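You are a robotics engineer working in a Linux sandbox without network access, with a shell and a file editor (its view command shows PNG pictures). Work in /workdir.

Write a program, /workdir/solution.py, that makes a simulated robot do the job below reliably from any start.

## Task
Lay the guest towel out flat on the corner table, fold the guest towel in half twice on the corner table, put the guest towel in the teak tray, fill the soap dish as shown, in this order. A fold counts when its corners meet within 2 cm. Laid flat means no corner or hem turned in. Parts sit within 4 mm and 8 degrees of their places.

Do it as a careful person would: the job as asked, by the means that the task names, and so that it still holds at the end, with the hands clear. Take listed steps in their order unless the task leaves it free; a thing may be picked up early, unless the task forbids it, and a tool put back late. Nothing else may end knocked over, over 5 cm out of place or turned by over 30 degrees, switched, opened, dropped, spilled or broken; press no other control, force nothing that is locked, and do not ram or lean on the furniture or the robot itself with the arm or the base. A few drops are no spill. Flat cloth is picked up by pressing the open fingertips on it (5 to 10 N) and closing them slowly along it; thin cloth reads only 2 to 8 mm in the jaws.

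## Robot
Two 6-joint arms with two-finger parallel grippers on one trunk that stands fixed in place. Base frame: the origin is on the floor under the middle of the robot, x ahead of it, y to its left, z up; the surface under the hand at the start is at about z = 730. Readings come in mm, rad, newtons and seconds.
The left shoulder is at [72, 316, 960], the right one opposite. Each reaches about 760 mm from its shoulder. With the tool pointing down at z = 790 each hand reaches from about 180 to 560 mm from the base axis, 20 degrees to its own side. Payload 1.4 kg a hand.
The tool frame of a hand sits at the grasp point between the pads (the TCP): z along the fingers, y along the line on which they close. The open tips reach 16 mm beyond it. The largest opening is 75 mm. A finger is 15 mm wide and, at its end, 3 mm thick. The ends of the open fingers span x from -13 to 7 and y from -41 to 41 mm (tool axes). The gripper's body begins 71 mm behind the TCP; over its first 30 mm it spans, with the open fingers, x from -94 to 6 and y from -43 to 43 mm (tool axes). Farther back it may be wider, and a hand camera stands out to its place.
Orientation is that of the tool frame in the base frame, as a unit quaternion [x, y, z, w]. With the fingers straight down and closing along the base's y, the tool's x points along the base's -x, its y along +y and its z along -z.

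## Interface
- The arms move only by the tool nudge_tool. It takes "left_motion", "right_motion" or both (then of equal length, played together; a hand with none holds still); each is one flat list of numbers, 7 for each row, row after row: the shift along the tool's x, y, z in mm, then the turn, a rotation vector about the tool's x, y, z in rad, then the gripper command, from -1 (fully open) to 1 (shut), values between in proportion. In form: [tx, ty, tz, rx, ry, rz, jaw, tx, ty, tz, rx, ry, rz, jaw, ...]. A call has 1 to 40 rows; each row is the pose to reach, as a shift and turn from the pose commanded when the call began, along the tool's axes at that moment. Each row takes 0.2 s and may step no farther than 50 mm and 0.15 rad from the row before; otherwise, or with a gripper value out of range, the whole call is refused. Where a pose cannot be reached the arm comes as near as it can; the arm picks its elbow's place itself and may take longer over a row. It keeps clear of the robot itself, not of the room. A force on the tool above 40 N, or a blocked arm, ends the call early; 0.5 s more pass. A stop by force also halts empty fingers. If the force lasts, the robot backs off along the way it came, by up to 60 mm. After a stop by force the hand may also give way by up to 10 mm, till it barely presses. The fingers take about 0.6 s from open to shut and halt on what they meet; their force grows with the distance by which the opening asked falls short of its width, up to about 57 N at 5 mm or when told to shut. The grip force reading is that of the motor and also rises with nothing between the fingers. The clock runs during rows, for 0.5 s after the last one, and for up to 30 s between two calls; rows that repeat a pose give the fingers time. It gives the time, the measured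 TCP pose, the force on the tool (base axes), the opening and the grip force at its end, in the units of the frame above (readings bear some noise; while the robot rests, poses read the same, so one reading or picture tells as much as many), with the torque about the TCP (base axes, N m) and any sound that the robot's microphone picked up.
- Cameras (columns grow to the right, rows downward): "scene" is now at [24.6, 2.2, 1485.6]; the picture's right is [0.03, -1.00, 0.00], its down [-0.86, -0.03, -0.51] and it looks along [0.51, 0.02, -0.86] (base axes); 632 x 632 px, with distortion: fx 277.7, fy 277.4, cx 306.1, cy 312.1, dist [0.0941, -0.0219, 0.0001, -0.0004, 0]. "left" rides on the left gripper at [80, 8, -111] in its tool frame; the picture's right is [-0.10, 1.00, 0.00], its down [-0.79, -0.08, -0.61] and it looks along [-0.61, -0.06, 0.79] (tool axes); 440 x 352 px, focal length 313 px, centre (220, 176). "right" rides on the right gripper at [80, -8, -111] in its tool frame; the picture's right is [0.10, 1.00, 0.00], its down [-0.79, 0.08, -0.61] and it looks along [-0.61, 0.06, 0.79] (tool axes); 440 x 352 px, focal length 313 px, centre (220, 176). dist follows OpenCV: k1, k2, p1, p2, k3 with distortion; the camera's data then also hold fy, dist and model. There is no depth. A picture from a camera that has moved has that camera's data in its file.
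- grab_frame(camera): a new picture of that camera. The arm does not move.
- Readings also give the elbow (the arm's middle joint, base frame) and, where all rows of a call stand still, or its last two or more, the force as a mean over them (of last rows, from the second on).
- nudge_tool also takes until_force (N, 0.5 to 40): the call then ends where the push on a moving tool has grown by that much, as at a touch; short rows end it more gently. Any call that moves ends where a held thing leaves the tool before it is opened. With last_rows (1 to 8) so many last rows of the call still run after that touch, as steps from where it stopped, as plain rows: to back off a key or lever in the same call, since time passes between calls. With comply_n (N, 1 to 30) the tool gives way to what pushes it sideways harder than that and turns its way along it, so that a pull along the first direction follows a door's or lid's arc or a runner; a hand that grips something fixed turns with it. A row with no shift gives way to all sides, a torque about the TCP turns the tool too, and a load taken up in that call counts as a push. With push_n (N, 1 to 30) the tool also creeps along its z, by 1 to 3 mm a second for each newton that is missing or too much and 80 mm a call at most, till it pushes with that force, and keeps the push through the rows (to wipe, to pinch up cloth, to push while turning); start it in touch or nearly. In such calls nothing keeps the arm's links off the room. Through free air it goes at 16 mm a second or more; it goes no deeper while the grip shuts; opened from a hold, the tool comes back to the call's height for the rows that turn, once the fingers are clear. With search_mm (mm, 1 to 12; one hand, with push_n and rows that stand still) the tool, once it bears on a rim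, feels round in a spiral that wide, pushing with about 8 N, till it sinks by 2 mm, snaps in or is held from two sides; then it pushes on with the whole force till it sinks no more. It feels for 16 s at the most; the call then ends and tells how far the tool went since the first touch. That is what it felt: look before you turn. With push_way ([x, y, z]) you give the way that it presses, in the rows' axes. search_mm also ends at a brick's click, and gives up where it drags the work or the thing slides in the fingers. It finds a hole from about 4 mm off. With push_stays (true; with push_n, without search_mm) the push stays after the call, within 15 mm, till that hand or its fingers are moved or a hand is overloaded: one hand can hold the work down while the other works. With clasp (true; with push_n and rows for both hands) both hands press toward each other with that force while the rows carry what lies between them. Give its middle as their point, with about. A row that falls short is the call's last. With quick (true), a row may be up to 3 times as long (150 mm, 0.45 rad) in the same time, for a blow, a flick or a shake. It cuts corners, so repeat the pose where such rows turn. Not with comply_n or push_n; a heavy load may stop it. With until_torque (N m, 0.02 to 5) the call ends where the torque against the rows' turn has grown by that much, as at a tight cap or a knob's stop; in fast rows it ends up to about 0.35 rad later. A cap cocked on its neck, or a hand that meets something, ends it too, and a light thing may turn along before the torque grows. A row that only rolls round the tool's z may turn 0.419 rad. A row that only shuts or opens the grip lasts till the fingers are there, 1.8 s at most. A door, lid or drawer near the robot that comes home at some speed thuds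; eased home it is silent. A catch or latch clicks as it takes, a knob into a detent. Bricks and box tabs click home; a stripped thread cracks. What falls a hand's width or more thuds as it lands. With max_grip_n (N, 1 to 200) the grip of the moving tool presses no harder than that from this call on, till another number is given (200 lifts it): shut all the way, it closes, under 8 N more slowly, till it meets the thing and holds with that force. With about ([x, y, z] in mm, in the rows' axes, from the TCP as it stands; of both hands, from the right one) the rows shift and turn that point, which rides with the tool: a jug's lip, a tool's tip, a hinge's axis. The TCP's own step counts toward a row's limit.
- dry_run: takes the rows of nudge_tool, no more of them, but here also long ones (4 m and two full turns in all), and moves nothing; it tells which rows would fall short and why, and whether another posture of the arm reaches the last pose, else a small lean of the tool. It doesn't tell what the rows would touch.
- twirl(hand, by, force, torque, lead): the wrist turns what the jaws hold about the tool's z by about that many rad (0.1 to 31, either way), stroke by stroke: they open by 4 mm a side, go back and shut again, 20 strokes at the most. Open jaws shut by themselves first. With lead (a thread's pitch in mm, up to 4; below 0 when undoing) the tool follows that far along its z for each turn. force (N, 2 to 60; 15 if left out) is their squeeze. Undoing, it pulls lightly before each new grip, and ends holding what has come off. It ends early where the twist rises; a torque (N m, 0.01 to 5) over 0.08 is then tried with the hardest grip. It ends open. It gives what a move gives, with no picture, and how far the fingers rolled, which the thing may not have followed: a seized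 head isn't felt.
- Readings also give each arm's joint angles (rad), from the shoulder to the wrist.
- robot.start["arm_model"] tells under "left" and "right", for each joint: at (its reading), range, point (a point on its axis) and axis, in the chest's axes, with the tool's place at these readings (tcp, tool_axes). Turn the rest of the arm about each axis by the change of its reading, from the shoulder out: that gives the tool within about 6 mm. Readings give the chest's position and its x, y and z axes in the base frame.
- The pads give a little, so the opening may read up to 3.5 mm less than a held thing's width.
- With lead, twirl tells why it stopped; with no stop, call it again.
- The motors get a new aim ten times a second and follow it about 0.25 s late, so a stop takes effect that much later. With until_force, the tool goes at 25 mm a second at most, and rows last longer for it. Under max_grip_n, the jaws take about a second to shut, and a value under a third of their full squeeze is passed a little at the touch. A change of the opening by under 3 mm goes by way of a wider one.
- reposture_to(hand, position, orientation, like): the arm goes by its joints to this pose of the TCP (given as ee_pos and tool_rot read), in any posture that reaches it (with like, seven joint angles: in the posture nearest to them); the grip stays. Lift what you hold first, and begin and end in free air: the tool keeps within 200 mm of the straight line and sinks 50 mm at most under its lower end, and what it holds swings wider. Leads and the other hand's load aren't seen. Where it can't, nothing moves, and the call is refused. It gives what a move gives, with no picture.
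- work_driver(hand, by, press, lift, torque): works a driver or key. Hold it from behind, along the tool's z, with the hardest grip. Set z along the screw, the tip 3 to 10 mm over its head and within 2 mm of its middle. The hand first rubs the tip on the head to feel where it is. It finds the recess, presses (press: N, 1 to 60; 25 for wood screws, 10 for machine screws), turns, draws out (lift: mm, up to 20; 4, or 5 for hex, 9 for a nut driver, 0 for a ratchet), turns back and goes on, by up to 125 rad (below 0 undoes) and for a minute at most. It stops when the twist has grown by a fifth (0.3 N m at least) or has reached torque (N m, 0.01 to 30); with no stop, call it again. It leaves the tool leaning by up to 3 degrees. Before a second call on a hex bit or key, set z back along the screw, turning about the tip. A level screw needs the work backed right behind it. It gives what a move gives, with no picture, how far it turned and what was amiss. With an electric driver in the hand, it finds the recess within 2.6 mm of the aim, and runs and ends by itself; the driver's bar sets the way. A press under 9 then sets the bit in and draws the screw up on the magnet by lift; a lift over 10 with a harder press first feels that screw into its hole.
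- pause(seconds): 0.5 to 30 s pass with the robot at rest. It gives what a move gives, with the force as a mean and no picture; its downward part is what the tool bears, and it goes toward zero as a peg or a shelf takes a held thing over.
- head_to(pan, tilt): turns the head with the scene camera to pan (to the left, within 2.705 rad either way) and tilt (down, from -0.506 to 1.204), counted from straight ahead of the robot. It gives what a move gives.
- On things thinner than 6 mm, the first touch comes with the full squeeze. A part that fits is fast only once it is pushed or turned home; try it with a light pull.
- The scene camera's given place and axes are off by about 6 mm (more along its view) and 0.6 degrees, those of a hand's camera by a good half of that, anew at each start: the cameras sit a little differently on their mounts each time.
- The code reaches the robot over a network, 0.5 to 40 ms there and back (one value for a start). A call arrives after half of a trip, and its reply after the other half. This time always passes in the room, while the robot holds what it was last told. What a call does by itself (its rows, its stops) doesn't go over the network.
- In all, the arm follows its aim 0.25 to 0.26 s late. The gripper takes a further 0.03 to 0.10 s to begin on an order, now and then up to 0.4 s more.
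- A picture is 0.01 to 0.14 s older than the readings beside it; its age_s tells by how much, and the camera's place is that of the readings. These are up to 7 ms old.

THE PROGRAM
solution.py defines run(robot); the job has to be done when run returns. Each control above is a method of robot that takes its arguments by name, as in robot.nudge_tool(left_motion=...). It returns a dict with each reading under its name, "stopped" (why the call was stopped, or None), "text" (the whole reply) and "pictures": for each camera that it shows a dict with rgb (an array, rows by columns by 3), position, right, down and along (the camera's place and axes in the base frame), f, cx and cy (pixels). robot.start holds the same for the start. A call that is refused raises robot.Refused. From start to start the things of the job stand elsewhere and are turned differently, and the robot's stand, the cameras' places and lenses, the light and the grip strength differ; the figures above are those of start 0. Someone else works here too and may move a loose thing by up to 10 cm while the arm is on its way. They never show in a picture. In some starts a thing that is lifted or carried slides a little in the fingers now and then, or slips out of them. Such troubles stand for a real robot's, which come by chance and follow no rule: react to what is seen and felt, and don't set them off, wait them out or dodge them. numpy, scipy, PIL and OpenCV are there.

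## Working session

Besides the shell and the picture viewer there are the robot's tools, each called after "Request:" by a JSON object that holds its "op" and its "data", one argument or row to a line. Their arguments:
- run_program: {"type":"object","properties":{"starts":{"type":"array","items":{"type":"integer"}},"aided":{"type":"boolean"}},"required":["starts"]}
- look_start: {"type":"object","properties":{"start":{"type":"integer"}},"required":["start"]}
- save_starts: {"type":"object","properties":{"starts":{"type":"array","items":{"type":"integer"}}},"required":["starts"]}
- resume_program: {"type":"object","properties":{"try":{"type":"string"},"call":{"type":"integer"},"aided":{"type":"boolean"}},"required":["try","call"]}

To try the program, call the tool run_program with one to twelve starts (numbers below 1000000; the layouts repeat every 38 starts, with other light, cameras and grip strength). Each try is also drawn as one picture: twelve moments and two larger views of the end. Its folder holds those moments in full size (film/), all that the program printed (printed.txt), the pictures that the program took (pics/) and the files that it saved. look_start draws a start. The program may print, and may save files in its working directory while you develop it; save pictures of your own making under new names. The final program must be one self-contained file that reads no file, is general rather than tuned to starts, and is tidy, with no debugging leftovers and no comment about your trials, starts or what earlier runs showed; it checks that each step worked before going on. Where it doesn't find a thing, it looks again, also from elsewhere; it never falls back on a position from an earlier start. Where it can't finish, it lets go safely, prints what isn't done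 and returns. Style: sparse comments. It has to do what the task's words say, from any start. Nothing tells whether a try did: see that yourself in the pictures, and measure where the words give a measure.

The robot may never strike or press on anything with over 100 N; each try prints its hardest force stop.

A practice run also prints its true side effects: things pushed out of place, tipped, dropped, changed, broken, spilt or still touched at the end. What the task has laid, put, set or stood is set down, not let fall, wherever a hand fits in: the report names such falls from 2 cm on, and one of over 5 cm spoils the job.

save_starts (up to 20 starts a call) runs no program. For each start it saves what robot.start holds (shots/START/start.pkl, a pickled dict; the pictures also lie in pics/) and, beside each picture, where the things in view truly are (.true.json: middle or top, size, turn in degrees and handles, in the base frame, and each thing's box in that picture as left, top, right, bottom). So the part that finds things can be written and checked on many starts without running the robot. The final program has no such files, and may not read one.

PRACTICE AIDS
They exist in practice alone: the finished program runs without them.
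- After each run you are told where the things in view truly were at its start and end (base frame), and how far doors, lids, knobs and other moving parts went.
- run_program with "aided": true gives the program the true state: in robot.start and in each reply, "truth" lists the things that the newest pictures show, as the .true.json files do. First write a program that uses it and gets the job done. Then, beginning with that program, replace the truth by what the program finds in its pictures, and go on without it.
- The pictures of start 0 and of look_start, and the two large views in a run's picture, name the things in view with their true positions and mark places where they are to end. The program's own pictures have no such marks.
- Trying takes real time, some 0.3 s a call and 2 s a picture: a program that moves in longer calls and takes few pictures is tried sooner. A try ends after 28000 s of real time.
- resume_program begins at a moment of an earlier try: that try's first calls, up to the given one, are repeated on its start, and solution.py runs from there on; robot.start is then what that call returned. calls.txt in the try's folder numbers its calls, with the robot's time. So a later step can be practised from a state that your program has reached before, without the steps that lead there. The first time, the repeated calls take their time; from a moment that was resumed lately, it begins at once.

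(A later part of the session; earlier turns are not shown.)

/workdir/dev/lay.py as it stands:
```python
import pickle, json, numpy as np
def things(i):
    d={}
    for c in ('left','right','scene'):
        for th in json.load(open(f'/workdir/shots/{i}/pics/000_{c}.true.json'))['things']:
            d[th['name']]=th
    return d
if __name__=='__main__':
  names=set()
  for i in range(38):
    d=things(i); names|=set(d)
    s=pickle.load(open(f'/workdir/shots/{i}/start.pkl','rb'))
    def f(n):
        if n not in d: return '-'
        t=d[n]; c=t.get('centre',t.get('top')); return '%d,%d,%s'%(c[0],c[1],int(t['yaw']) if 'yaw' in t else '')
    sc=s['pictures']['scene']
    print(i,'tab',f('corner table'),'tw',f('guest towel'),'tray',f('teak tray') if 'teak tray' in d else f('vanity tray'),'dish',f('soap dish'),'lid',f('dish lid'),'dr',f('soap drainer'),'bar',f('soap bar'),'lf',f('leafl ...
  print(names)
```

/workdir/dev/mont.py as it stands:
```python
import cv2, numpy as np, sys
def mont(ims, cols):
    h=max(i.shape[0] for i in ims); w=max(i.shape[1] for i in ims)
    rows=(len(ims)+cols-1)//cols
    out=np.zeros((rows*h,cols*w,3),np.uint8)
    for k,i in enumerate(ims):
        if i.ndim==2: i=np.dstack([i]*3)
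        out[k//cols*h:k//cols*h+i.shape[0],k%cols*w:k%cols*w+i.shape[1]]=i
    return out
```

```bash
cd /workdir; cat src/b_vision.py src/d_clothvision.py src/d_partvision.py
```

```text
# ---------------------------------------------------------------- pictures

def sample(image, uv):
    """Interpolates the image at pixel places; zero outside it."""
    flat = np.asarray(uv, np.float32).reshape(-1, 2)
    count = len(flat)
    flat = np.pad(flat, ((0, -count % 512), (0, 0))).reshape(-1, 512, 2)
    values = cv2.remap(image, np.clip(flat, -9, 9999), None, cv2.INTER_LINEAR)
    return values.reshape((-1,) + image.shape[2:])[:count].reshape(np.shape(uv)[:-1] + image.shape[2:])


def ramp(values, zero, one):
    return np.clip((values - zero) / (one - zero), 0, 1).astype(np.float32)


def disc(radius):
    return cv2.getStructuringElement(cv2.MORPH_ELLIPSE, (2 * int(round(radius)) + 1,) * 2)


class View:
    """A picture with its camera, and for each colour how surely a pixel has it."""

    def __init__(self, picture):
        self.rgb = cv2.GaussianBlur(np.asarray(picture["rgb"], np.float32), (0, 0), 0.6)
        self.eye = np.array(picture["position"], float)
        self.axes = np.array([picture["right"], picture["down"], picture["along"]], float).T
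        self.focal = np.array([picture["f"], picture.get("fy", picture["f"])], float)
        self.centre = np.array([picture["cx"], picture["cy"]], float)
        self.lens = np.array(picture.get("dist", np.zeros(5)), float)
        self.colours = self._classify()

    def _classify(self):
        red, green, blue = np.moveaxis(np.log(self.rgb + 4), -1, 0)
        warm, cool = red - green, blue - green
        ahead = at_height(product(np.arange(220, 660, 5), np.arange(-500, 600, 5)), TABLE_Z)
        tints = self.read(np.dstack([warm, cool, green]), ahead)
        table = np.array([0.09, -0.39, 5.1])
        tints = tints[(np.abs(tints - table) < [0.14, 0.2, 0.9]).all(1)]
        if len(tints) > 30:
            table = np.median(tints[tints[:, 2] >= np.median(tints[:, 2])], 0)
        warm, cool, light = warm - table[0], cool - table[1], green - table[2]
        lit = ramp(light, -2.7, -2.3)
        self.light = light
        self.tints = {
            "blue": 0.6 * ramp(cool - warm, 0.05, 0.35) + 0.4 * ramp(cool - warm, 0.35, 1.0),
            "wood": ramp(warm, 0.05, 0.4),
            "pink": ramp(warm + cool, 0.03, 0.25) * ramp(warm, -0.04, 0.02),
        }
        return {
            "teal": ramp(warm, -0.2, -0.42) * ramp(cool + warm, 0.1, -0.1) * lit,
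            "blue": ramp(cool + warm, 0.0, 0.15) * ramp(cool - warm, 0.45, 0.62) * lit,
            "wood": ramp(warm, 0.12, 0.26) * ramp(cool, -0.08, -0.22),
            "brass": ramp(warm - cool, -0.1, 0.4),
            "pink": ramp(warm + cool, 0.1, 0.22) * ramp(warm, 0.04, 0.1) * ramp(light, -1.1, -0.8),
            "beige": ramp(np.abs(warm), 0.16, 0.08) * ramp(np.abs(warm + cool), 0.22, 0.1) * ramp(light, -0.8, -0.3),
        }

    def pixels(self, points):
        seen = (np.asarray(points, float) - self.eye) @ self.axes
        x, y = np.moveaxis(seen[..., :2] / np.maximum(seen[..., 2:], 1), -1, 0)
        k1, k2, p1, p2, k3 = self.lens
        r2 = np.minimum(x * x + y * y, 3.5)
        gain = 1 + r2 * (k1 + r2 * (k2 + r2 * k3))
        bent = [x * gain + 2 * p1 * x * y + p2 * (r2 + 2 * x * x), y * gain + p1 * (r2 + 2 * y * y) + 2 * p2 * x * y]
        return np.stack(bent, -1) * self.focal + self.centre

    def read(self, image, points):
        return sample(image, self.pixels(points))

    def chart(self, image, grid, z):
        """The image as seen from straight above, true to scale at height z."""
        return self.read(image, at_height(grid.points, z))

    def cover(self, points):
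        """Marks the pixels that the hull of these points covers."""
        seen = (points - self.eye) @ self.axes
        flat = np.float32(seen[:, :2] / np.maximum(seen[:, 2:], 1))
        hull = points[cv2.convexHull(flat, returnPoints=False)[:, 0]]
        border = self.pixels(np.linspace(hull, np.roll(hull, -1, 0), 12, axis=1).reshape(-1, 3))
        mask = np.zeros(self.rgb.shape[:2], np.float32)
        return cv2.fillPoly(mask, [np.round(16 * np.clip(border, -2000, 2000)).astype(np.int32)], 1, shift=4)


def box_points(rect, height):
    return np.vstack([at_height(rect.corners(), TABLE_Z), at_height(rect.corners(), TABLE_Z + height)])


def plate_cover(view):
    plate = product([-60, PLATE_FRONT + 10], [-PLATE_SIDE - 10, PLATE_SIDE + 10])
    return view.cover(at_height(plate, PLATE_Z))


def find_table(view):
    """The table top, by the drop in brightness across its four edges."""
    shown = 1 - plate_cover(view)
    layers = np.dstack([view.light, view.colours["beige"], shown])

    def drop(inner, outer):
        fall = np.clip(inner[..., 0] - outer[..., 0], -0.1, 0.4)
        return fall * (0.3 + inner[..., 1]) * (inner[..., 2] * outer[..., 2] > 0.99)

    step, found = 6.0, []
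    depth, length = (np.array(TABLE_SIZE) / step).astype(int)
    for yaw in np.radians(np.arange(-60, 61, 1.5)):
        grid = Grid(Rect(500 * way(yaw), yaw, (1200, 2400)), step)
        chart, total = view.chart(layers, grid, TABLE_Z), 0
        for axis, half, extent in ((1, depth // 2, (1, length)), (0, length // 2, (depth, 1))):
            for sign in (1, -1):
                edge = drop(np.roll(chart, 2 * sign, axis), np.roll(chart, -sign, axis))
                total = total + np.roll(cv2.blur(edge, extent), -sign * half, axis)
        total += 0.5 * cv2.blur(chart[..., 1], (depth, length))
        fits = grid.rect.grown(-np.array(TABLE_SIZE) / 2).distance(grid.points) < -20
        found.append(grid.peak(total * fits) + (yaw,))
    _, centre, yaw = max(found, key=lambda item: item[0])

    def score(guess):
        rect = Rect(guess, guess[2], TABLE_SIZE)
        rings = [[rect.grown(sign * margin).outline(60) for margin in (4, 8, 14)] for sign in (-1, 1)]
        return drop(*view.read(layers, at_height(rings, TABLE_Z))).mean()

    best, value = climb(score, [*centre, yaw], [8, 8, 0.02])
    return Rect(best, best[2], TABLE_SIZE) if value > 0.05 else None


def card_points(foot, yaw, spots):
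    """Places on the leaflet's face, given as (to the left, up) from the middle of its foot."""
    left, up = np.moveaxis(np.asarray(spots, float), -1, 0)
    xy = np.multiply.outer(left, across(way(yaw))) + np.multiply.outer(up * CARD_SLOPE, way(yaw))
    return at_height(np.asarray(foot)[..., None, :2] + xy, TABLE_Z + up)


def find_card(view, table):
    """The leaflet's foot line, by the pattern of its pictures."""
    patch = product([-24, 0, 24], [-14, 0, 14])
    blue = np.vstack([patch + spot for spot in ((115, 195), (125, 82), (-5, 75), (-165, 72), (-110, 72))])
    wood = patch * 0.6 + (-22, 208)
    blank = np.vstack([product([58, -66, -205], [50, 75, 100]), product(np.linspace(-190, 190, 12), [12, 135])])
    inks = cv2.GaussianBlur(np.dstack([view.colours["blue"], view.colours["wood"]]), (0, 0), 1.5)

    def score(foot, yaw):
        ink = [view.read(inks, card_points(foot, yaw, spots)) for spots in (blue, wood, blank)]
        return ink[0][..., 0].mean(-1) + 0.3 * ink[1][..., 1].mean(-1) - ink[2].sum(-1).mean(-1)

    feet = table.world(product(np.arange(-20, 220, 8), np.arange(-360, 480, 8)))
    trials = [(score(feet, yaw), yaw) for yaw in table.yaw + np.arange(-0.3, 0.31, 0.1)]
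    values, yaw = max(trials, key=lambda trial: trial[0].max())
    best, value = climb(lambda guess: score(guess, guess[2]), [*feet[values.argmax()], yaw], [4, 4, 0.04])
    return Rect(best, best[2], (0, CARD_WIDTH)) if value > 0.25 else None


def find_box(view, evidence, table, name):
    """Where the thing's outline in the picture holds the most evidence."""
    size, grid = SIZES[name], Grid(table.grown(30), 5.0)
    chart, found, knob = view.chart(evidence, grid, TABLE_Z + size[2] / 2), [], 0
    if name == "lid":
        brass = view.chart(view.colours["brass"], grid, TABLE_Z + KNOB_HEIGHT)
        blue = view.chart(np.maximum(evidence, 0), grid, TABLE_Z + size[2])
        knob = cv2.blur(brass, (3, 3)) * ramp(cv2.blur(blue, (11, 11)), 0.4, 0.65)
    stamp = Grid(Rect((0, 0), table.yaw, [10 * np.ceil(norm(size[:2]) / 10)] * 2), grid.step)
    for yaw in np.radians(np.arange(0, 180, 10)):
        kernel = ramp(Rect((0, 0), yaw, size).distance(stamp.points), 5, 0)
        found.append(grid.peak(cv2.filter2D(chart, -1, kernel / kernel.sum()) + knob) + (yaw,))
    share, centre, yaw = max(found, key=lambda item: item[0])

    grid = Grid(Rect(centre, 0, [1.8 * size[0]] * 2), size[0] / 130)
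    chart = view.chart(evidence, grid, TABLE_Z)

    def score(guess):
        rays = box_points(Rect(guess, guess[2], size), size[2]) - view.eye
        shadow = (view.eye + rays * (TABLE_Z - view.eye[2]) / rays[:, 2:])[:, :2]
        hull = cv2.convexHull(np.round(16 * grid.cells(shadow)).astype(np.int32))
        return (cv2.fillConvexPoly(np.zeros_like(chart), hull, 1, shift=4) * chart).sum()

    best, _ = climb(score, [*centre, yaw], [4, 4, 0.08])
    return Rect(best, best[2], size), share


def find_things(view, table, card, stacked=()):
    """The tray and the soap set; the parts named in stacked lie in the dish already."""
    face = product([-CARD_WIDTH / 2, CARD_WIDTH / 2], [25, CARD_HEIGHT])
    free = view.cover(box_points(table, 30)) * (1 - view.cover(card_points(card.centre, card.yaw, face)))
    free *= 1 - plate_cover(view)
    things = {}
    for name in ("tray", "lid", "dish", "drainer", "bar"):
        if name not in stacked:
            parts = (name, *stacked) if name == "dish" else (name,)
            shade = np.max([view.colours[COLOURS[part]] for part in parts], 0)
            rect, share = find_box(view, shade * free - view.colours["beige"], table, name)
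            if share > 0.2:
                things[name] = rect
                free *= 1 - view.cover(box_points(rect.grown(3), SIZES[name][2]))
    return things


# ---------------------------------------------------------------- seeing the towel

CLOTH_Z = TABLE_Z + 3
LAYER = 5.0
STRIPE = 25.0


class Corner:
    """A tip of the towel's outline; out is the heading in which it points."""

    def __init__(self, tip, out, spread=np.pi / 2, fit=0.0):
        self.tip, self.out, self.spread, self.fit = np.array(tip[:2], float), out, spread, fit

    @property
    def quality(self):
        """Near one for a true corner that lies flat."""
        return self.fit - 0.5 * abs(self.spread - np.pi / 2)


def cloth_evidence(view):
    other = np.max([view.colours[name] for name in ("beige", "wood", "pink", "blue")], 0)
    return view.colours["teal"] - other


def fit_corner(view, guess, search=0, z=CLOTH_Z, length=70):
    """Fits a wedge to the cloth's border near a guessed corner."""
    evidence = cloth_evidence(view)

    def score(wedges, depths=(-4, -1.5, 1.5, 4)):
        wedges = np.asarray(wedges)[..., None, :]
        edge, along, depth = product([-1, 1], np.linspace(5, length, 14), depths).T
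        heading = way(wedges[..., 2] + np.pi + edge * wedges[..., 3] / 2)
        points = wedges[..., :2] + heading * along[:, None] - across(heading) * (edge * depth)[:, None]
        return (view.read(evidence, at_height(points, z)) * np.sign(depth)).mean(-1)

    offsets = np.arange(-search, search + 1, 3.0)
    trials = product(offsets, offsets, np.arange(-2, 3) * 0.1, [0]) + [*guess.tip, guess.out, guess.spread]
    best, fit = climb(score, trials[score(trials, (-7, -3, 3, 7)).argmax()], [2, 2, 0.05, 0.08])
    return Corner(best, best[2], best[3], fit)


def towel_outline(view, table):
    """Evenly spaced points round the towel, anticlockwise, with its white stripe filled in."""
    grid = Grid(table.grown(60), 2.0)
    teal = np.uint8(view.chart(view.colours["teal"], grid, CLOTH_Z) > 0.5)
    mask = cv2.morphologyEx(cv2.morphologyEx(teal, cv2.MORPH_OPEN, disc(1)), cv2.MORPH_CLOSE, disc(8))
    contours = cv2.findContours(mask, cv2.RETR_EXTERNAL, cv2.CHAIN_APPROX_NONE)[0]
    contour = max(contours, key=cv2.contourArea, default=None)
    if contour is None or cv2.contourArea(contour) < 500:
        raise Trouble("the towel is not in sight")
    points = ndimage.gaussian_filter1d(grid.xy(contour[::-1, 0]), 1, axis=0, mode="wrap")
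    run = np.cumsum(norm(points - np.roll(points, 1, 0)))
    marks = np.arange(0, run[-1], 2.0)
    return np.column_stack([np.interp(marks, run, axis, period=run[-1]) for axis in points.T])


def find_corners(view, outline):
    """The tips of an outline, the most corner-like first."""
    before, after = unit(np.roll(outline, 20, 0) - outline), unit(np.roll(outline, -20, 0) - outline)
    spread = (angle_of(before) - angle_of(after)) % (2 * np.pi)
    tips = np.flatnonzero((spread == ndimage.minimum_filter1d(spread, 31, mode="wrap")) & (spread < 2.3))
    guesses = [Corner(outline[k], angle_of(-before[k] - after[k]), spread[k]) for k in tips]
    return sorted((fit_corner(view, guess, 3, length=48) for guess in guesses), key=lambda corner: -corner.quality)


def towel_quad(view, outline):
    """The four corners of a towel that lies as a rectangle, anticlockwise."""
    box = cv2.boxPoints(cv2.minAreaRect(np.float32(outline))).astype(float)
    box = box[np.argsort(angle_of(box - box.mean(0)))]
    outs = angle_of(unit(box - np.roll(box, 1, 0)) + unit(box - np.roll(box, -1, 0)))
    return [fit_corner(view, Corner(tip, out), 24) for tip, out in zip(box, outs)]


def bounding_rect(outline, yaw):
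    """The smallest Rect round an outline, turned as nearly as possible to that yaw."""
    centre, _, degrees = cv2.minAreaRect(np.float32(outline))
    rect = Rect(centre, yaw + wrap(np.radians(degrees) - yaw, np.pi / 2), (0, 0))
    return Rect(centre, rect.yaw, np.ptp(rect.local(outline), axis=0))


def fit_stripe(view, point, heading, length):
    """The point on the middle of the white stripe beside a given one, and how well the stripe shows."""
    white = (1 - view.colours["teal"]) * ramp(view.light, -1.5, -1)
    along, aside = product(np.linspace(0, length, 20), [-18, -15, -9, -4, 4, 9, 15, 18]).T

    def score(lines):
        lines = np.asarray(lines)[..., None, :]
        ahead = way(heading + lines[..., 1])
        points = point + ahead * along[:, None] + across(ahead) * (aside + lines[..., 0])[..., None]
        return 2 * (view.read(white, at_height(points, CLOTH_Z)) * np.sign(STRIPE / 2 - np.abs(aside))).mean(-1)

    trials = product(np.arange(-35, 35.1, 0.5), np.arange(-6, 7) * 0.025)
    values = score(trials)
    return point + across(way(heading)) * trials[values > values.max() - 0.03, 0].mean(), values.max()


def fit_edge(view, point, inward, z):
    """The point on the cloth's border that lies in line with a given one."""
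    depth, aside = product([-7, -3, 3, 7], [-45, -38, -31, 31, 38, 45]).T
    shifts = np.arange(-25, 26.0)
    points = point + way(inward) * (depth + shifts[:, None])[..., None] + across(way(inward)) * aside[:, None]
    values = (view.read(cloth_evidence(view) * view.clear, at_height(points, z)) * np.sign(depth)).mean(1)
    return point + way(inward) * shifts[values > values.max() - 0.03].mean()


# ---------------------------------------------------------------- seeing with the hand cameras

FINGER_OUTLINE = np.array([(-25, 0.7, -25), (-5.5, 0.7, 16), (5.2, 0.7, 16), (5.2, 3.2, 16), (3.7, 8, -12), (3.5, 21, -40)])
ROUNDING = {"bar": 5.0}
MATTNESS = {"blue": 0.2, "wood": 0.5, "pink": 1.0}


def on_fingers(points, hand, gap):
    """Places in the room of points given on one finger, for both fingers."""
    return hand[:3] + (np.add(points, [0, gap / 2, 0]) * [[[1, 1, 1]], [[1, -1, 1]]]) @ frame(hand).T


class HandView(View):
    """A hand camera's picture, put right by what is known of the hand's tilt and the camera's mount."""

    def __init__(self, picture, hand, as_read, gap, mount):
        turn = frame(hand) @ frame(as_read).T
        axes = {key: turn @ picture[key] for key in ("right", "down", "along")}
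        eye = hand[:3] + turn @ (picture["position"] - hand[:3]) + mount @ list(axes.values())
        super().__init__({**picture, **axes, "position": eye})
        self.hand, self.gap = hand, gap
        self.clear = np.ones(self.rgb.shape[:2], np.float32)
        tip, root = FINGER_OUTLINE[:5], [*FINGER_OUTLINE[[0, 4]], (4, 33, -62), (-70, 0, -62), (4, 0, -75)]
        palm = on_fingers(product([-94, 6], [-90, 90], [-68, -90]), hand, 0)[0]
        for hull in (*on_fingers(tip, hand, gap), *on_fingers(root, hand, gap), palm):
            self.hide(hull)

    def hide(self, hull):
        self.clear *= 1 - cv2.dilate(self.cover(hull), disc(4))


def find_mount(views):
    """The shift of a hand camera, along its own axes, that puts the fingers where it sees them."""
    outline = np.linspace(FINGER_OUTLINE[:-1], FINGER_OUTLINE[1:], 9, axis=1)[:, 1:-1].reshape(-1, 3)
    inward = np.repeat([(0, 1, 0), (0, 1, 0), (-0.8, 0, -0.6), (0, -1, 0), (0, -1, 0)], 7, 0)

    def score(shifts, depth):
        total = 0
        for view in views:
            shift = (np.asarray(shifts) @ view.axes.T)[..., None, None, :]
            inner, outer = (view.read(view.rgb, on_fingers(outline + sign * depth * inward, view.hand, view.gap) - shift)
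                            for sign in (1, -1))
            total = total + np.tanh((outer.max(-1) - inner.max(-1)) / 150).mean((-1, -2))
        return total

    trials = product(*[np.arange(-8, 9, 1.0)] * 2, np.arange(-12, 13, 4.0))
    return climb(lambda shift: score(shift, 0.5), trials[score(trials, 1.2).argmax()], [0.5, 0.5, 2])[0]


def edge_points(name, places, eye, count):
    """Points along a part's edges, their inward ways and their weights; a place is the pose of its foot."""
    places, radius = np.asarray(places), ROUNDING.get(name, 0.0)
    half = np.array(SIZES[name]) / 2 - radius
    face, level, along = product(range(4), [1, -1], np.linspace(-0.9, 0.9, count)).T
    outward, axes = way(face * np.pi / 2), np.swapaxes(frame(places) @ DOWN, -1, -2)
    local = at_height((outward + across(outward) * along[:, None]) * half[:2], radius + half[2] * (1 + level))
    points = places[..., None, :3] + local @ axes
    facing = ramp(((eye - points) * (at_height(outward, 0.0) @ axes)).sum(-1), 0, 4)
    normal = unit(np.cross(at_height(across(outward), 0.0) @ axes, eye - points))
    weights = np.where(level > 0, 1 - facing * MATTNESS[COLOURS[name]], facing * MATTNESS[COLOURS[name]])
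    return points + normal * radius, -normal, weights


def step_across(view, image, points, inward):
    """The change of an image across edge points, and whether those are in clear sight."""
    clear = view.read(view.clear, points + inward) * view.read(view.clear, points - inward) > 0.99
    return view.read(image, points + inward) - view.read(image, points - inward), clear


def edge_score(view, name, places, depth, count):
    points, inward, weights = edge_points(name, places, view.eye, count)
    inward *= depth * max(SIZES[name][0] / 150, 1)
    tint, clear = step_across(view, view.tints[COLOURS[name]], points, inward)
    contrast = ramp(norm(step_across(view, view.rgb, points, inward)[0]), 5, 45)
    return ((tint + contrast * ramp(tint, 0, 0.1)) * weights * clear).sum(-1) / (2 * (weights * clear).sum(-1) + 0.6 * count)


def snap_to_edges(view, name, place, guess, doubt):
    pixel = norm(place[:3] - view.eye) / view.focal[0]
    tint, plain = view.tints[COLOURS[name]], view.rgb / 255
    for image, reach in ((tint, 7), (tint, 4), (plain, 2), (plain, 2)):
        points, inward, weights = edge_points(name, place, view.eye, 20)
        depths = pixel * np.linspace(-reach, reach, 41)[:, None]
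        step, clear = step_across(view, image, points + depths[..., None] * inward, pixel * inward)
        step = ndimage.gaussian_filter1d(step if image is tint else norm(step), 10 / reach, axis=0, mode="nearest")
        best = step.argmax(0)
        weights = weights * clear.all(0) * (best % 40 > 0) * ramp(step.max(0), 0.03, 0.15)
        edges = points + depths[best] * inward

        def misses(trial):
            moved, normal, _ = edge_points(name, trial, view.eye, 20)
            miss = ((moved - edges) * normal).sum(1) / (0.2 * reach * pixel)
            return np.append(weights * np.sign(miss) * np.sqrt(np.log1p(miss ** 2)), (trial - guess) / doubt)

        place = least_squares(misses, place, x_scale=[1, 1, 1, 0.02, 0.02, 0.02], ftol=1e-4).x
    return place


def fit_part(view, name, guess, doubt):
    """The place where the part's edges show best, and how well (up to one); doubt is in (xy, z, yaw, lean)."""
    def span(limit, step):
        return np.arange(-(limit // step), limit // step + 1) * step

    def best_near(place, offsets, turns, depth):
        trials = place + product(offsets, offsets, [0], turns, [0], [0])
        return trials[edge_score(view, name, trials, depth, 5).argmax()]

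    rough = best_near(guess, span(doubt[0], 3), span(doubt[2], 0.06), 4)
    sight = view.eye - rough[:3] - UP * SIZES[name][2]
    found = []
    for rise in span(doubt[1], 10):
        place = shifted(rough, rise * sight[:2] / sight[2], rise)
        place = best_near(place, span(min(doubt[0], 12), 1.5), span(min(doubt[2], 0.065), 0.03), 2)
        place = snap_to_edges(view, name, place, guess, np.repeat(doubt, [2, 1, 1, 2]))
        found.append((place, edge_score(view, name, place, 1.0, 12)))
    return max(found, key=lambda item: item[1])
```

```bash
cd /workdir; cat src/e_bench.py; cat dev/x20.py dev/x21.py dev/tail.py dev/build.sh dev/vb.sh dev/lg.sh; cat dev/sh.py; ls runs | tail -12
```

```text
# ---------------------------------------------------------------- the workplace

CLEARANCE = 32.0


class Bench:
    """The robot together with what it has seen of the table."""

    def __init__(self, robot):
        self.robot, self.arms = robot, Arms(robot)
        self.table = self.card = None
        self.things, self.stacked = {}, []
        self.mounts = {side: np.zeros(3) for side in SIDES}

    def shoot(self, side):
        hand = self.arms.pose(side)
        return self.robot.grab_frame(camera=side)["pictures"][side], hand, self.arms.as_read(side, hand), self.arms.gap(side)

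    def look(self, camera="scene"):
        if camera in SIDES:
            return HandView(*self.shoot(camera), self.mounts[camera])
        return View(self.robot.grab_frame(camera=camera)["pictures"][camera])

    def calibrate(self, side, name):
        """Learns the camera's mount from the fingers, and the hand's tilt from a thing that stands level."""
        arms, size = self.arms, SIZES[name]
        for _ in range(3):
            rect, shots = self.things[name], []
            for turn in (-0.7, 0, 0.7):
                heading = bearing(side, rect.centre) + turn
                pose = make_pose(rect.centre - 0.38 * size[0] * way(heading), TABLE_Z + 45 + 0.5 * size[0], heading)
                arms.travel({side: np.append(pose, OPEN)})
                shots.append(self.shoot(side))
            self.mounts[side] = find_mount([HandView(*shot, np.zeros(3)) for shot in shots])
            tilts = []
            for shot in shots:
                view = HandView(*shot, self.mounts[side])
                place, fit = fit_part(view, name, make_pose(rect.centre, TABLE_Z, rect.yaw), (42, 20, 0.18, 0.08))
                note('calib', side, self.mounts[side], fit, place[:3] - [*rect.centre, TABLE_Z], np.degrees(Rect((0, 0), bearing(side, view.hand), (0, 0)).local(-place[4:])))  #D
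                if fit > 0.35:
                    tilts.append(Rect((0, 0), bearing(side, view.hand), (0, 0)).local(-place[4:]))
            if len(tilts) > 1:
                return arms.add_tilt(side, np.median(tilts, 0))
            self.refresh()
        raise Trouble(f"the {name} is not in sight")

    def survey(self):
        self.arms.park()
        view = self.look()
        self.table = find_table(view)
        self.card = self.table and find_card(view, self.table)
        if not self.card:
            raise Trouble("the table is not in sight")
        table, card, (depth, length) = self.table, self.card, TABLE_SIZE
        walls = [Rect(table.world((depth / 2 + 200, 0)), table.yaw, (400, 3000)),
                 Rect(table.world((0, -length / 2 - 200)), table.yaw, (3000, 400))]
        self.arms.obstacles += [(wall, 0, 2500) for wall in walls] + [(walls[1].grown(200), 1380, 2500)]
        for up in np.linspace(0, CARD_HEIGHT, 5, endpoint=False):
            slab = Rect(card.world((up * CARD_SLOPE + 60, 0)), card.yaw, (120, CARD_WIDTH + 20))
            self.arms.obstacles.append((slab, TABLE_Z, TABLE_Z + up + CARD_HEIGHT / 5))
        self.arms.swing["right"] = np.clip((table.corners()[:, 1].min() + 560) / 350, -1.1, 0)
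        self.refresh()

    def refresh(self, sides=SIDES):
        self.arms.park(sides)
        view = self.look()
        self.things = find_things(view, self.table, self.card, self.stacked)
        return view


def choose_site(bench):
    """The patch of table for the flat towel that is easiest to reach and to clear."""
    table, things = bench.table, bench.things

    def cost(site):
        corners = site.corners()
        behind_plate = np.maximum(corners[:, 0] - PLATE_FRONT - 55, np.abs(corners[:, 1]) - PLATE_SIDE - 130)
        margins = [-table.distance(corners).max() - 22, behind_plate.min(), site.gap(bench.card) - 25,
                   site.gap(things["dish"]) - CLEARANCE]
        reaches = np.array([norm(corners[0] - BASES["left"]), norm(corners[1] - BASES["right"])])
        gaps = np.array([site.gap(rect) for rect in things.values()])
        return (-0.5 * np.minimum(margins, 0).sum() + (np.maximum(reaches - 500, 0) ** 2).sum() / 8000
                + (gaps < CLEARANCE).sum() + ramp(gaps, 80, CLEARANCE).sum() + reaches.sum() / 1000)

    spots = table.world(product(np.arange(-125, -50, 5), np.arange(-40, 101, 5)))
    return min((Rect(spot, table.yaw, (TOWEL_WIDTH, TOWEL_LENGTH)) for spot in spots), key=cost)


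def tray_berth(bench, site):
    """The place nearest to the tray's own that leaves the site free."""
    table, tray = bench.table, bench.things["tray"]
    skew = wrap(table.yaw - tray.yaw, np.pi)
    for share in (0, 0.5, 1):
        for shift in np.arange(0, 400, 5):
            berth = Rect(tray.centre - shift * table.axes[1], tray.yaw + share * skew, tray.size)
            if table.local(berth.corners())[:, 1].min() < 25 - TABLE_SIZE[1] / 2:
                break
            if site.gap(berth) > CLEARANCE + 45:
                return berth
    return berth


def slide_tray(bench, goal):
    """Slides the tray by its left rim."""
    arms = bench.arms
    for _ in range(4):
        tray = bench.things["tray"]
        yaw, turn = bench.table.yaw + wrap(tray.yaw - bench.table.yaw, np.pi), wrap(goal.yaw - tray.yaw, np.pi)
        note('tray off', tray.centre - goal.centre, np.degrees(turn))  #D
        if norm(goal.centre - tray.centre) < 22 and abs(turn) < 0.17:
            return
        track = [Rect(place, place[2], tray.size) for place in np.linspace([*tray.centre, yaw], [*goal.centre, yaw + turn], 3)]
        rims = [rect.world((0, tray.size[1] / 2 - 3)) for rect in track]
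        grasp, cost = arms.stance("right", at_height(rims[0], TABLE_Z + SIZES["tray"][2]), yaw + np.array([0, np.pi]), cant=0.25)
        if np.isinf(cost):
            break
        arms.travel({"right": np.append(shifted(grasp, z=35), 55)})
        arms.move({"right": grasp}, speed=15, rest=1)
        arms.grip(["right"], SHUT, speed=14)
        if arms.gap("right") > 1:
            arms.move({"right": [make_pose(rim, grasp[2] + 2, grasp[3] + rect.yaw - yaw, grasp[4:])
                                 for rim, rect in zip(rims[1:], track[1:])]}, speed=12, rest=1)
        arms.grip(["right"], 40)
        bench.refresh()
    raise Trouble("the tray did not slide to its place")


def pp(t):
    peek(t); K=tw(); f=lambda i,j:str((K[i]-K[j]).astype(int).tolist()).replace(' ',''); d=lambda i,j:int(norm((K[i]-K[j])[:2]))
    print(t,f(1,0),f(2,3),*([f(3,0),f(2,1),'=',max(d(1,0),d(2,3),d(3,0),d(2,1))] if d(3,0)<200 else []))
def taut(E,k): return {s:E[s]+k*unit(E[s]-E[OTHER[s]]) for s in E}
def lay1(w,E,runs=(230,300)):
    E=taut(E,4); m=(E['left']+E['right'])/2; d=w.site.axes[1]*(1 if m[1]<-30 else -1)
    w.follow(E,[((0,0),120),((0,0),250)],speed=20,rest=3); pp('up'); keep('up1',w=w,E=E)
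    for k,run in enumerate(runs):
        if k: w.follow(E,[(d*150,130),(d*60,230)],speed=25)
        w.follow(E,[(d*(230-run),250)],speed=20,rest=2)
        w.follow(E,[(d*(230-run+g),z) for g,z in trailing(225,run)],speed=20,rest=1); pp('down%d'%run)
    w.let_go(E,d); w.arms.park(); pp('half'); keep('half',w=w)
def lay2(w,E,runs=(120,200)):
    E=taut(E,3); d=-w.site.axes[0]
    w.follow(E,[((0,0),160)],speed=20,rest=3); pp('up'); keep('up2',w=w,E=E)
    for run in runs:
        w.follow(E,[((90-run)*d,160)],speed=20,rest=2)
        w.follow(E,[((90-run+g)*d,z+8) for g,z in trailing(125,run)],speed=15,rest=1); pp('down%d'%run)
    w.let_go(E,d); w.arms.park(); pp('q'); keep('q',w=w)
def experiment(robot):
    b=Bench(robot); b.survey(); a=b.arms
    b.calibrate('left','dish'); b.calibrate('right','tray'); b.refresh()
    site=choose_site(b); home=b.things['tray']
    if site.gap(home)<CLEARANCE: slide_tray(b,tray_berth(b,site))
    w=Towel(b,site); w.home=home; keep('heap',w=w); w.lay_flat(); keep('flat',w=w); print('flat',_G['t'],_G['truth']['guest towel']['lies_open'])
    E=w.take_middle(); peek('held',SIDES); lay1(w,E)
    E=w.take_half(); peek('held',SIDES); print([a.gap(s) for s in SIDES]); lay2(w,E)
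def pp(t):
    peek(t); K=tw(); f=lambda i,j:str((K[i]-K[j]).astype(int).tolist()).replace(' ',''); d=lambda i,j:int(norm((K[i]-K[j])[:2]))
    print(t,f(1,0),f(2,3),*([f(3,0),f(2,1),'=',max(d(1,0),d(2,3),d(3,0),d(2,1))] if d(3,0)<200 else []))
def taut(E,k): return {s:E[s]+k*unit(E[s]-E[OTHER[s]]) for s in E}
def lay1(w,E,runs=(230,300)):
    E=taut(E,4); m=(E['left']+E['right'])/2; d=w.site.axes[1]*(1 if m[1]<-30 else -1)
    w.follow(E,[((0,0),120),((0,0),250)],speed=20,rest=3); pp('up'); keep('up1',w=w,E=E)
    for k,run in enumerate(runs):
        if k: w.follow(E,[(d*150,130),(d*60,230)],speed=25)
        w.follow(E,[(d*(230-run),250)],speed=20,rest=2)
        w.follow(E,[(d*(230-run+g),z) for g,z in trailing(225,run)],speed=20,rest=1); pp('down%d'%run)
    w.let_go(E,d); w.arms.park(); pp('half'); keep('half',w=w)
def lay2(w,E,runs=(120,200)):
    E=taut(E,3); d=-w.site.axes[0]
    w.follow(E,[((0,0),160)],speed=20,rest=3); pp('up'); keep('up2',w=w,E=E)
    for run in runs:
        w.follow(E,[((90-run)*d,160)],speed=20,rest=2)
        w.follow(E,[((90-run+g)*d,z+8) for g,z in trailing(125,run)],speed=15,rest=1); pp('down%d'%run)
    w.let_go(E,d); w.arms.park(); pp('q'); keep('q',w=w)
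def experiment(robot):
    w=restore()['w']; a=w.arms; w.site=Rect(w.site.centre,.26,w.site.size)
    E=w.take_half(); peek('held',SIDES); print([a.gap(s) for s in SIDES]); pp('held')
    m=(E['left']+E['right'])/2; r=norm(E['left']-m); w.follow(E,[((0,0),160)],speed=20); w.site=Rect(w.site.centre,0,w.site.size)
    lay2(w,{s:m+[0,SIGNS[s]*r] for s in SIDES},(120,200,150))


# ================================================================ development only
import pickle as _pk, time as _tm, traceback as _tb
np.set_printoptions(precision=1, suppress=True, linewidth=200)
_G = {'truth': {}, 'n': 0, 'calls': 0, 't': 0}
def _w(*a):
    with open('log.txt', 'a') as f: print(*[round(float(x), 2) if isinstance(x, (float, np.floating)) else x for x in a], file=f)
def note(*a): _w('#', *a)
def tw():
    t = _G['truth'].get('guest towel')
    return t and np.array(t['own_corners'])
def peek(name, cams=('scene',)):
    if not _G['aided']: return
    for c in cams: _G['robot'].grab_frame(camera=c, _name=name)
def keep(name, **state):
    for v in state.values(): pass
    _w('@ keep', name, 'call', _G['calls'])
    _pk.dump((_G['calls'], _freeze(state)), open('keep_%s.pkl' % name, 'wb'))
def _freeze(o):
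    if isinstance(o, _Proxy): return ('__robot',)
    if isinstance(o, dict): return {k: _freeze(v) for k, v in o.items()}
    if isinstance(o, (list, tuple)): return type(o)(_freeze(v) for v in o)
    if hasattr(o, '__dict__') and type(o).__name__ in globals(): return ('__obj', type(o).__name__, id(o), _freeze(o.__dict__))
    return o
def _thaw(o, seen):
    if isinstance(o, tuple) and len(o) and isinstance(o[0], str) and o[0] == '__robot': return _G['robot']
    if isinstance(o, tuple) and len(o) and isinstance(o[0], str) and o[0] == '__obj':
        if o[2] not in seen:
            seen[o[2]] = object.__new__(globals()[o[1]]); seen[o[2]].__dict__.update(_thaw(o[3], seen))
        return seen[o[2]]
    if isinstance(o, dict): return {k: _thaw(v, seen) for k, v in o.items()}
    if isinstance(o, (list, tuple)): return type(o)(_thaw(v, seen) for v in o)
    return o
def restore():
    _G['calls'], s = _pk.loads(KEPT); return _thaw(s, {})
class _Proxy:
    def __init__(s, r): s._r = r; s.start = r.start; s.Refused = r.Refused; s._see(r.start)
    def _see(s, r): _G['truth'].update({t['name']: t for t in r.get('truth') or []})
    def __getattr__(s, name):
        def call(_name='', **kw):
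            t0 = _tm.time(); r = getattr(s._r, name)(**kw); s._see(r); _G['calls'] += 1
            if name == 'grab_frame':
                _G['n'] += 1; c = kw['camera']; fn = 'p%03d_%s%s' % (_G['n'], c[0], _name and '_' + _name)
                p = dict(r['pictures'][c]); p['rgb'] = cv2.imencode('.png', p['rgb'])[1]
                _pk.dump((p, r.get('truth'), _G.get('last')), open(fn + '.pkl', 'wb'))
                t = [t for t in r.get('truth') or [] if t['name'] == 'guest towel']
                _w('%d pic' % _G['calls'], fn, *([str(np.array(t[0]['own_corners']).astype(int).tolist()).replace(' ', ''), t[0]['lies_open'], t[0]['top_z']] if t and c == 'scene' else []))
            else:
                _G['last'] = {k: v for k, v in r.items() if k not in ('pictures', 'text', 'truth')}; _G['t'] = r['time_s']
                o = ['%d t%.0f' % (_G['calls'], r['time_s']), '' if name == 'nudge_tool' else name]
                for h in SIDES:
                    if h + '_motion' in kw or kw.get('hand') == h:
                        p = pose_of(h, r[h + '_ee_pos'], Rotation.from_quat(r[h + '_tool_rot']).as_matrix())
                        o += [h[0], 'n%d' % (len(kw.get(h + '_motion', [])) // 7), p[:3], np.degrees(p[3:]).round().astype(int), 'F', np.round(r[h + '_ft_force']).astype(int), 'g', r[h + '_finger_gap']]
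                odd = [l for l in r['text'].split('\n') if not l.startswith(('time_s', 'left_', 'right_', 'chest', 'head', 'left joints allow', 'right joints allow', 'hardest', 'stops so'))]
                _w(*o, *(['!!', r['stopped'], odd] if odd or r['stopped'] else []))
            return r
        return call
_main = globals().get('experiment') or run
def run(robot):
    _G['aided'] = 'truth' in robot.start; _G['robot'] = _Proxy(robot); t0 = _tm.time()
    try: _main(_G['robot'])
    except Exception:
        _w(_tb.format_exc()); print(_tb.format_exc().split("\n")[-2][-90:])
    print('calls', _G['calls'], 'sim', _G['t'], 'real', int(_tm.time() - t0))
def pairs(t=''):
    K = tw()
    if K is not None: note('PAIRS', t, '3-0', K[3]-K[0], '2-1', K[2]-K[1], '1-0', K[1]-K[0], 'max', int(norm(K[:,None]-K).max()))
#!/bin/bash
# build.sh [experiment.py|-] [kept.pkl]
cd /workdir
{ cat src/[a-z]_*.py; [ -n "$1" ] && [ "$1" != - ] && cat dev/$1; [ -n "$2" ] && python3 -c "print('KEPT=%r'%open('$2','rb').read())"; cat dev/tail.py; } > solution.py
python3 -m py_compile solution.py && echo built
#!/bin/bash
# vb.sh experiment kept "dict args"
cd /workdir; dev/build.sh $1 $2 >/dev/null && echo "VAR=dict($3)" >> solution.py
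#!/bin/bash
# lg.sh run from-pattern count
grep -m1 -A$3 -- "$2" /workdir/runs/$1*/log.txt | sed -E 's/\.[0-9]+([] ])/\1/g; s/\.([] ])/\1/g; s/ +/ /g; s/\[ /[/g; s/hand out of reach, approached as far as the arm can//g; s/the arm would//g' | cut -c1-${4:-210}
# sh.py cols run:pattern[:mode] ...   mode: t(top) T(top fine) r(raw) h(raw half) c(scene crop)
exec(open('/workdir/dev/load.py').read())
ims=[]
for a in sys.argv[2:]:
    run,pat,mode=(a.split(':')+['t'])[:3]
    for f in sorted(set(f for q in pat.split(',') for f in pics(run,q))):
        p=pic(f)[0]; m=mode if 'dist' in p or mode in 'rh' else 'r'
        im={'t':lambda:topim(p),'T':lambda:topim(p,size=(600,400),step=1.4),'s':lambda:topim(p,size=(760,520),step=3),'r':lambda:bgr(p['rgb']),'h':lambda:cv2.resize(bgr(p['rgb']),None,fx=.6,fy=.6,interpolation=cv2.INTER_AREA),'c':lambda:bgr(p['rgb'][130:430,120:500])}[m]()
        ims.append(label(im,f.split('start')[1][:-4]))
save(ims,int(sys.argv[1]))
047_start33
047_start8
048_start16
048_start37
048_start6
049_start13
049_start15
049_start25
049_start26
049_start33
049_start8
050_start17
```

```bash
cd /workdir; grep -h '!!' runs/049*/log.txt | sed -E 's/.*!!//' | sed -E 's/[0-9]+(\.[0-9]+)?/N/g' | cut -c1-260 | sort | uniq -c | sort -rn | head -12; cat dev/load.py; dev/lg.sh 049_start26 'keep flat' 30 200
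```

```text
     23  None ['left hand out of reach, approached as far as the arm can: row N (row N: the arm would meet the other arm; short by N mm and N rad)']
      3  None ['the left forearm leant on something, up to N N']
      2  stopped in row N (left hand): the held thing left the tool; the commanded pose is now the measured one ['stopped in row N (left hand): the held thing left the tool; the commanded pose is now the measured one']
      2  stopped in row N (left hand): the arm was blocked (forearm on the other arm); the commanded pose is now the measured one ['the left forearm leant on something, up to N N', 'stopped in row N (left hand): the arm was blocked (forearm on the other arm); the comm
      2  stopped in row N (left hand): the arm was blocked (arm near the other arm); the commanded pose is now the measured one ['the left forearm leant on something, up to N N', 'stopped in row N (left hand): the arm was blocked (arm near the other arm); the commande
      2  None ['right hand out of reach, approached as far as the arm can: row N (row N: the arm would meet the other arm; short by N mm and N rad)']
      2  None ['left hand out of reach, approached as far as the arm can: row N (row N: joint N at its end (N is at the shoulder); short by N mm and N rad)']
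      1  stopped in row N (right hand): the held thing left the tool; the commanded pose is now the measured one ['stopped in row N (right hand): the held thing left the tool; the commanded pose is now the measured one']
      1  stopped in row N (left hand): the arm was blocked (forearm on the other arm); the commanded pose is now the measured one ['stopped in row N (left hand): the arm was blocked (forearm on the other arm); the commanded pose is now the measured one']
      1  stopped in row N (left hand): the arm was blocked (arm near the other arm); the commanded pose is now the measured one ['stopped in row N (left hand): the arm was blocked (arm near the other arm); the commanded pose is now the measured one']
      1  None ['left hand out of reach, approached as far as the arm can: row N (row N: the arm would meet the other arm; short by N mm and N rad)', 'the left forearm leant on something, up to N N']
import glob, pickle, time, sys
for _f in sorted(glob.glob('/workdir/src/[a-z]_*.py')): exec(compile(open(_f).read(),_f,'exec'))
from mont import mont
from lay import things as true_things
np.set_printoptions(precision=1,suppress=True,linewidth=170)
NAMES={'tray':'teak tray','dish':'soap dish','lid':'dish lid','drainer':'soap drainer','bar':'soap bar'}
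def poly(im,uv,c=(0,0,255),closed=True): cv2.polylines(im,[np.round(np.asarray(uv)*16).astype(np.int32)],closed,c,1,cv2.LINE_AA,4)
def label(im,t): cv2.putText(im,str(t),(3,14),0,0.5,(0,0,255),1); return im
def bgr(a): return np.ascontiguousarray(np.clip(a,0,255)[...,::-1].astype(np.uint8))
def save(ims,c): cv2.imwrite('/workdir/v/s.png',mont(ims,c))
def pic(path):
    p,t,l=pickle.load(open(path,'rb')); p['rgb']=cv2.imdecode(p['rgb'],-1); return p,{x['name']:x for x in t or []},l
def pics(run,pat): return sorted(glob.glob('/workdir/runs/%s/p*%s*.pkl'%(run if '_' in run else run+'_*',pat)))
def topim(p,c=None,size=(760,520),step=2,z=733):
    v=View(p)
    if c is None:
        g=Grid(Rect((480,-100),0,(700,1400)),5); m=v.chart(v.colours['teal'],g,z)>.5; c=g.points[m].mean(0) if m.any() else (450,0)
    g=Grid(Rect(c,-np.pi/2,size),step); return bgr(v.chart(np.float32(p['rgb']),g,z))[::-1].copy()
def handview(p,l,s='left',mount=np.zeros(3),tilt=(0,0)):
    r=pose_of(s,l[s+'_ee_pos'],Rotation.from_quat(l[s+'_tool_rot']).as_matrix()); o=way(bearing(s,r))
    return HandView(p,r+np.r_[0,0,0,0,o*tilt[0]+across(o)*tilt[1]],r,l[s+'_finger_gap'],np.array(mount))
def f1(a): return '['+' '.join('%.1f'%x for x in a)+']'
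def drawpart(im,v,name,place):
    P,_,W=edge_points(name,place,v.eye,12)
    for u in v.pixels(P[W>0.1]): cv2.circle(im,tuple(np.round(u*16).astype(int)),5,(0,0,255),-1,cv2.LINE_AA,4)
    return im
def retilt(v,t):
    h=v.hand+np.r_[0,0,0,0,t]; R=frame(h)@frame(v.hand).T; v.eye=h[:3]+R@(v.eye-h[:3]); v.axes=R@v.axes; v.hand=h
@ keep flat call 90
91 pic p032_s [[278,146,733],[269,-346,738],[564,-351,733],[566,143,733]] 1 739.0
# outline [423 -101] -0 [297 494 ] dent 11.19
# beside 12.21
92 t167 l n21 [300 -28 782] [-1 8 -2] F [-4 4 2] g 55 r n21 [548 -172 785] [-1 14 -2] F [6 2 0] g 56.1
# gap 29.35
93 t169 l n8 [300 -92 782] [-1 8 -2] F [-2 2 0] g 55 r n8 [546 -107 782] [-1 14 -2] F [-11 -5 1] g 56.1
94 pic p033_l
# end left [301 -98 ] [-10 -22] 0 0.13
95 pic p034_r
# end right [551 -101] [-9 -4 ] 0 0.13
# gap 12.07
96 t170 l n27 [300 -94 781] [-13 8 -2] F [0 0 1] g 55 r n27 [547 -107 782] [-1 14 -2] F [-1 -1 0] g 56 !! None ['left : row 3 (row 3:  meet the other arm; short by 2 mm and 0 rad)']
# gap 18.72
97 t171 l n6 [298 -99 776] [-14 6 -2] F [-4 7 1] g 55 r n6 [546 -108 778] [0 14 -2] F [0 0 0] g 56 !! None ['right : row 2 (row 2:  meet the other arm; short by 5 mm and 0 rad)']
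# gap 17.6
98 t172 l n6 [294 -104 773] [-16 6 -2] F [-3 6 1] g 55 r n6 [546 -108 778] [0 14 -2] F [-1 0 0] g 56 !! None ['right : row 2 (row 2:  meet the other arm; short by 5 mm and 0 rad)']
# gap 15.95
99 t175 l n13 [294 -106 754] [-16 6 -2] F [-1 3 9] g 55 r n13 [548 -107 747 ] [0 14 -2] F [-3 -2 4] g 56.1
100 pic p035_l_press
101 pic p036_r_press
# gap 15.95
102 t181 l n16 [295 -112 755] [-16 6 -4] F [-2 2 5] g 4 r n16 [549 -105 747] [0 14 -1] F [-2 -1 2] g 3.7
# gap 15.95
103 t184 l n12 [292 -105 767] [-15 6 -2] F [0 0 -1] g 4 r n12 [543 -109 773] [0 13 -2] F [-9 -3 -1] g 3 !! None ['left : row 11 (row 11:  meet the other arm; short by 5 mm and 0 rad)']
104 pic p037_l_held
105 pic p038_r_held
# gap 4.75
106 t185 l n40 [292 -105 773] [-16 6 -2] F [0 1 -1] g 4 r n40 [542 -106 782] [0 13 -2] F [-9 -4 -2] g 3 !! None ['left : row 2 (row 2:  meet the other arm; short by 4 mm and 0 rad)']
107 pic p039_s_up [[259,115,733],[274,-330,738],[569,-327,733],[555,122,733]] 0 783.0
@ keep up1 call 107
```

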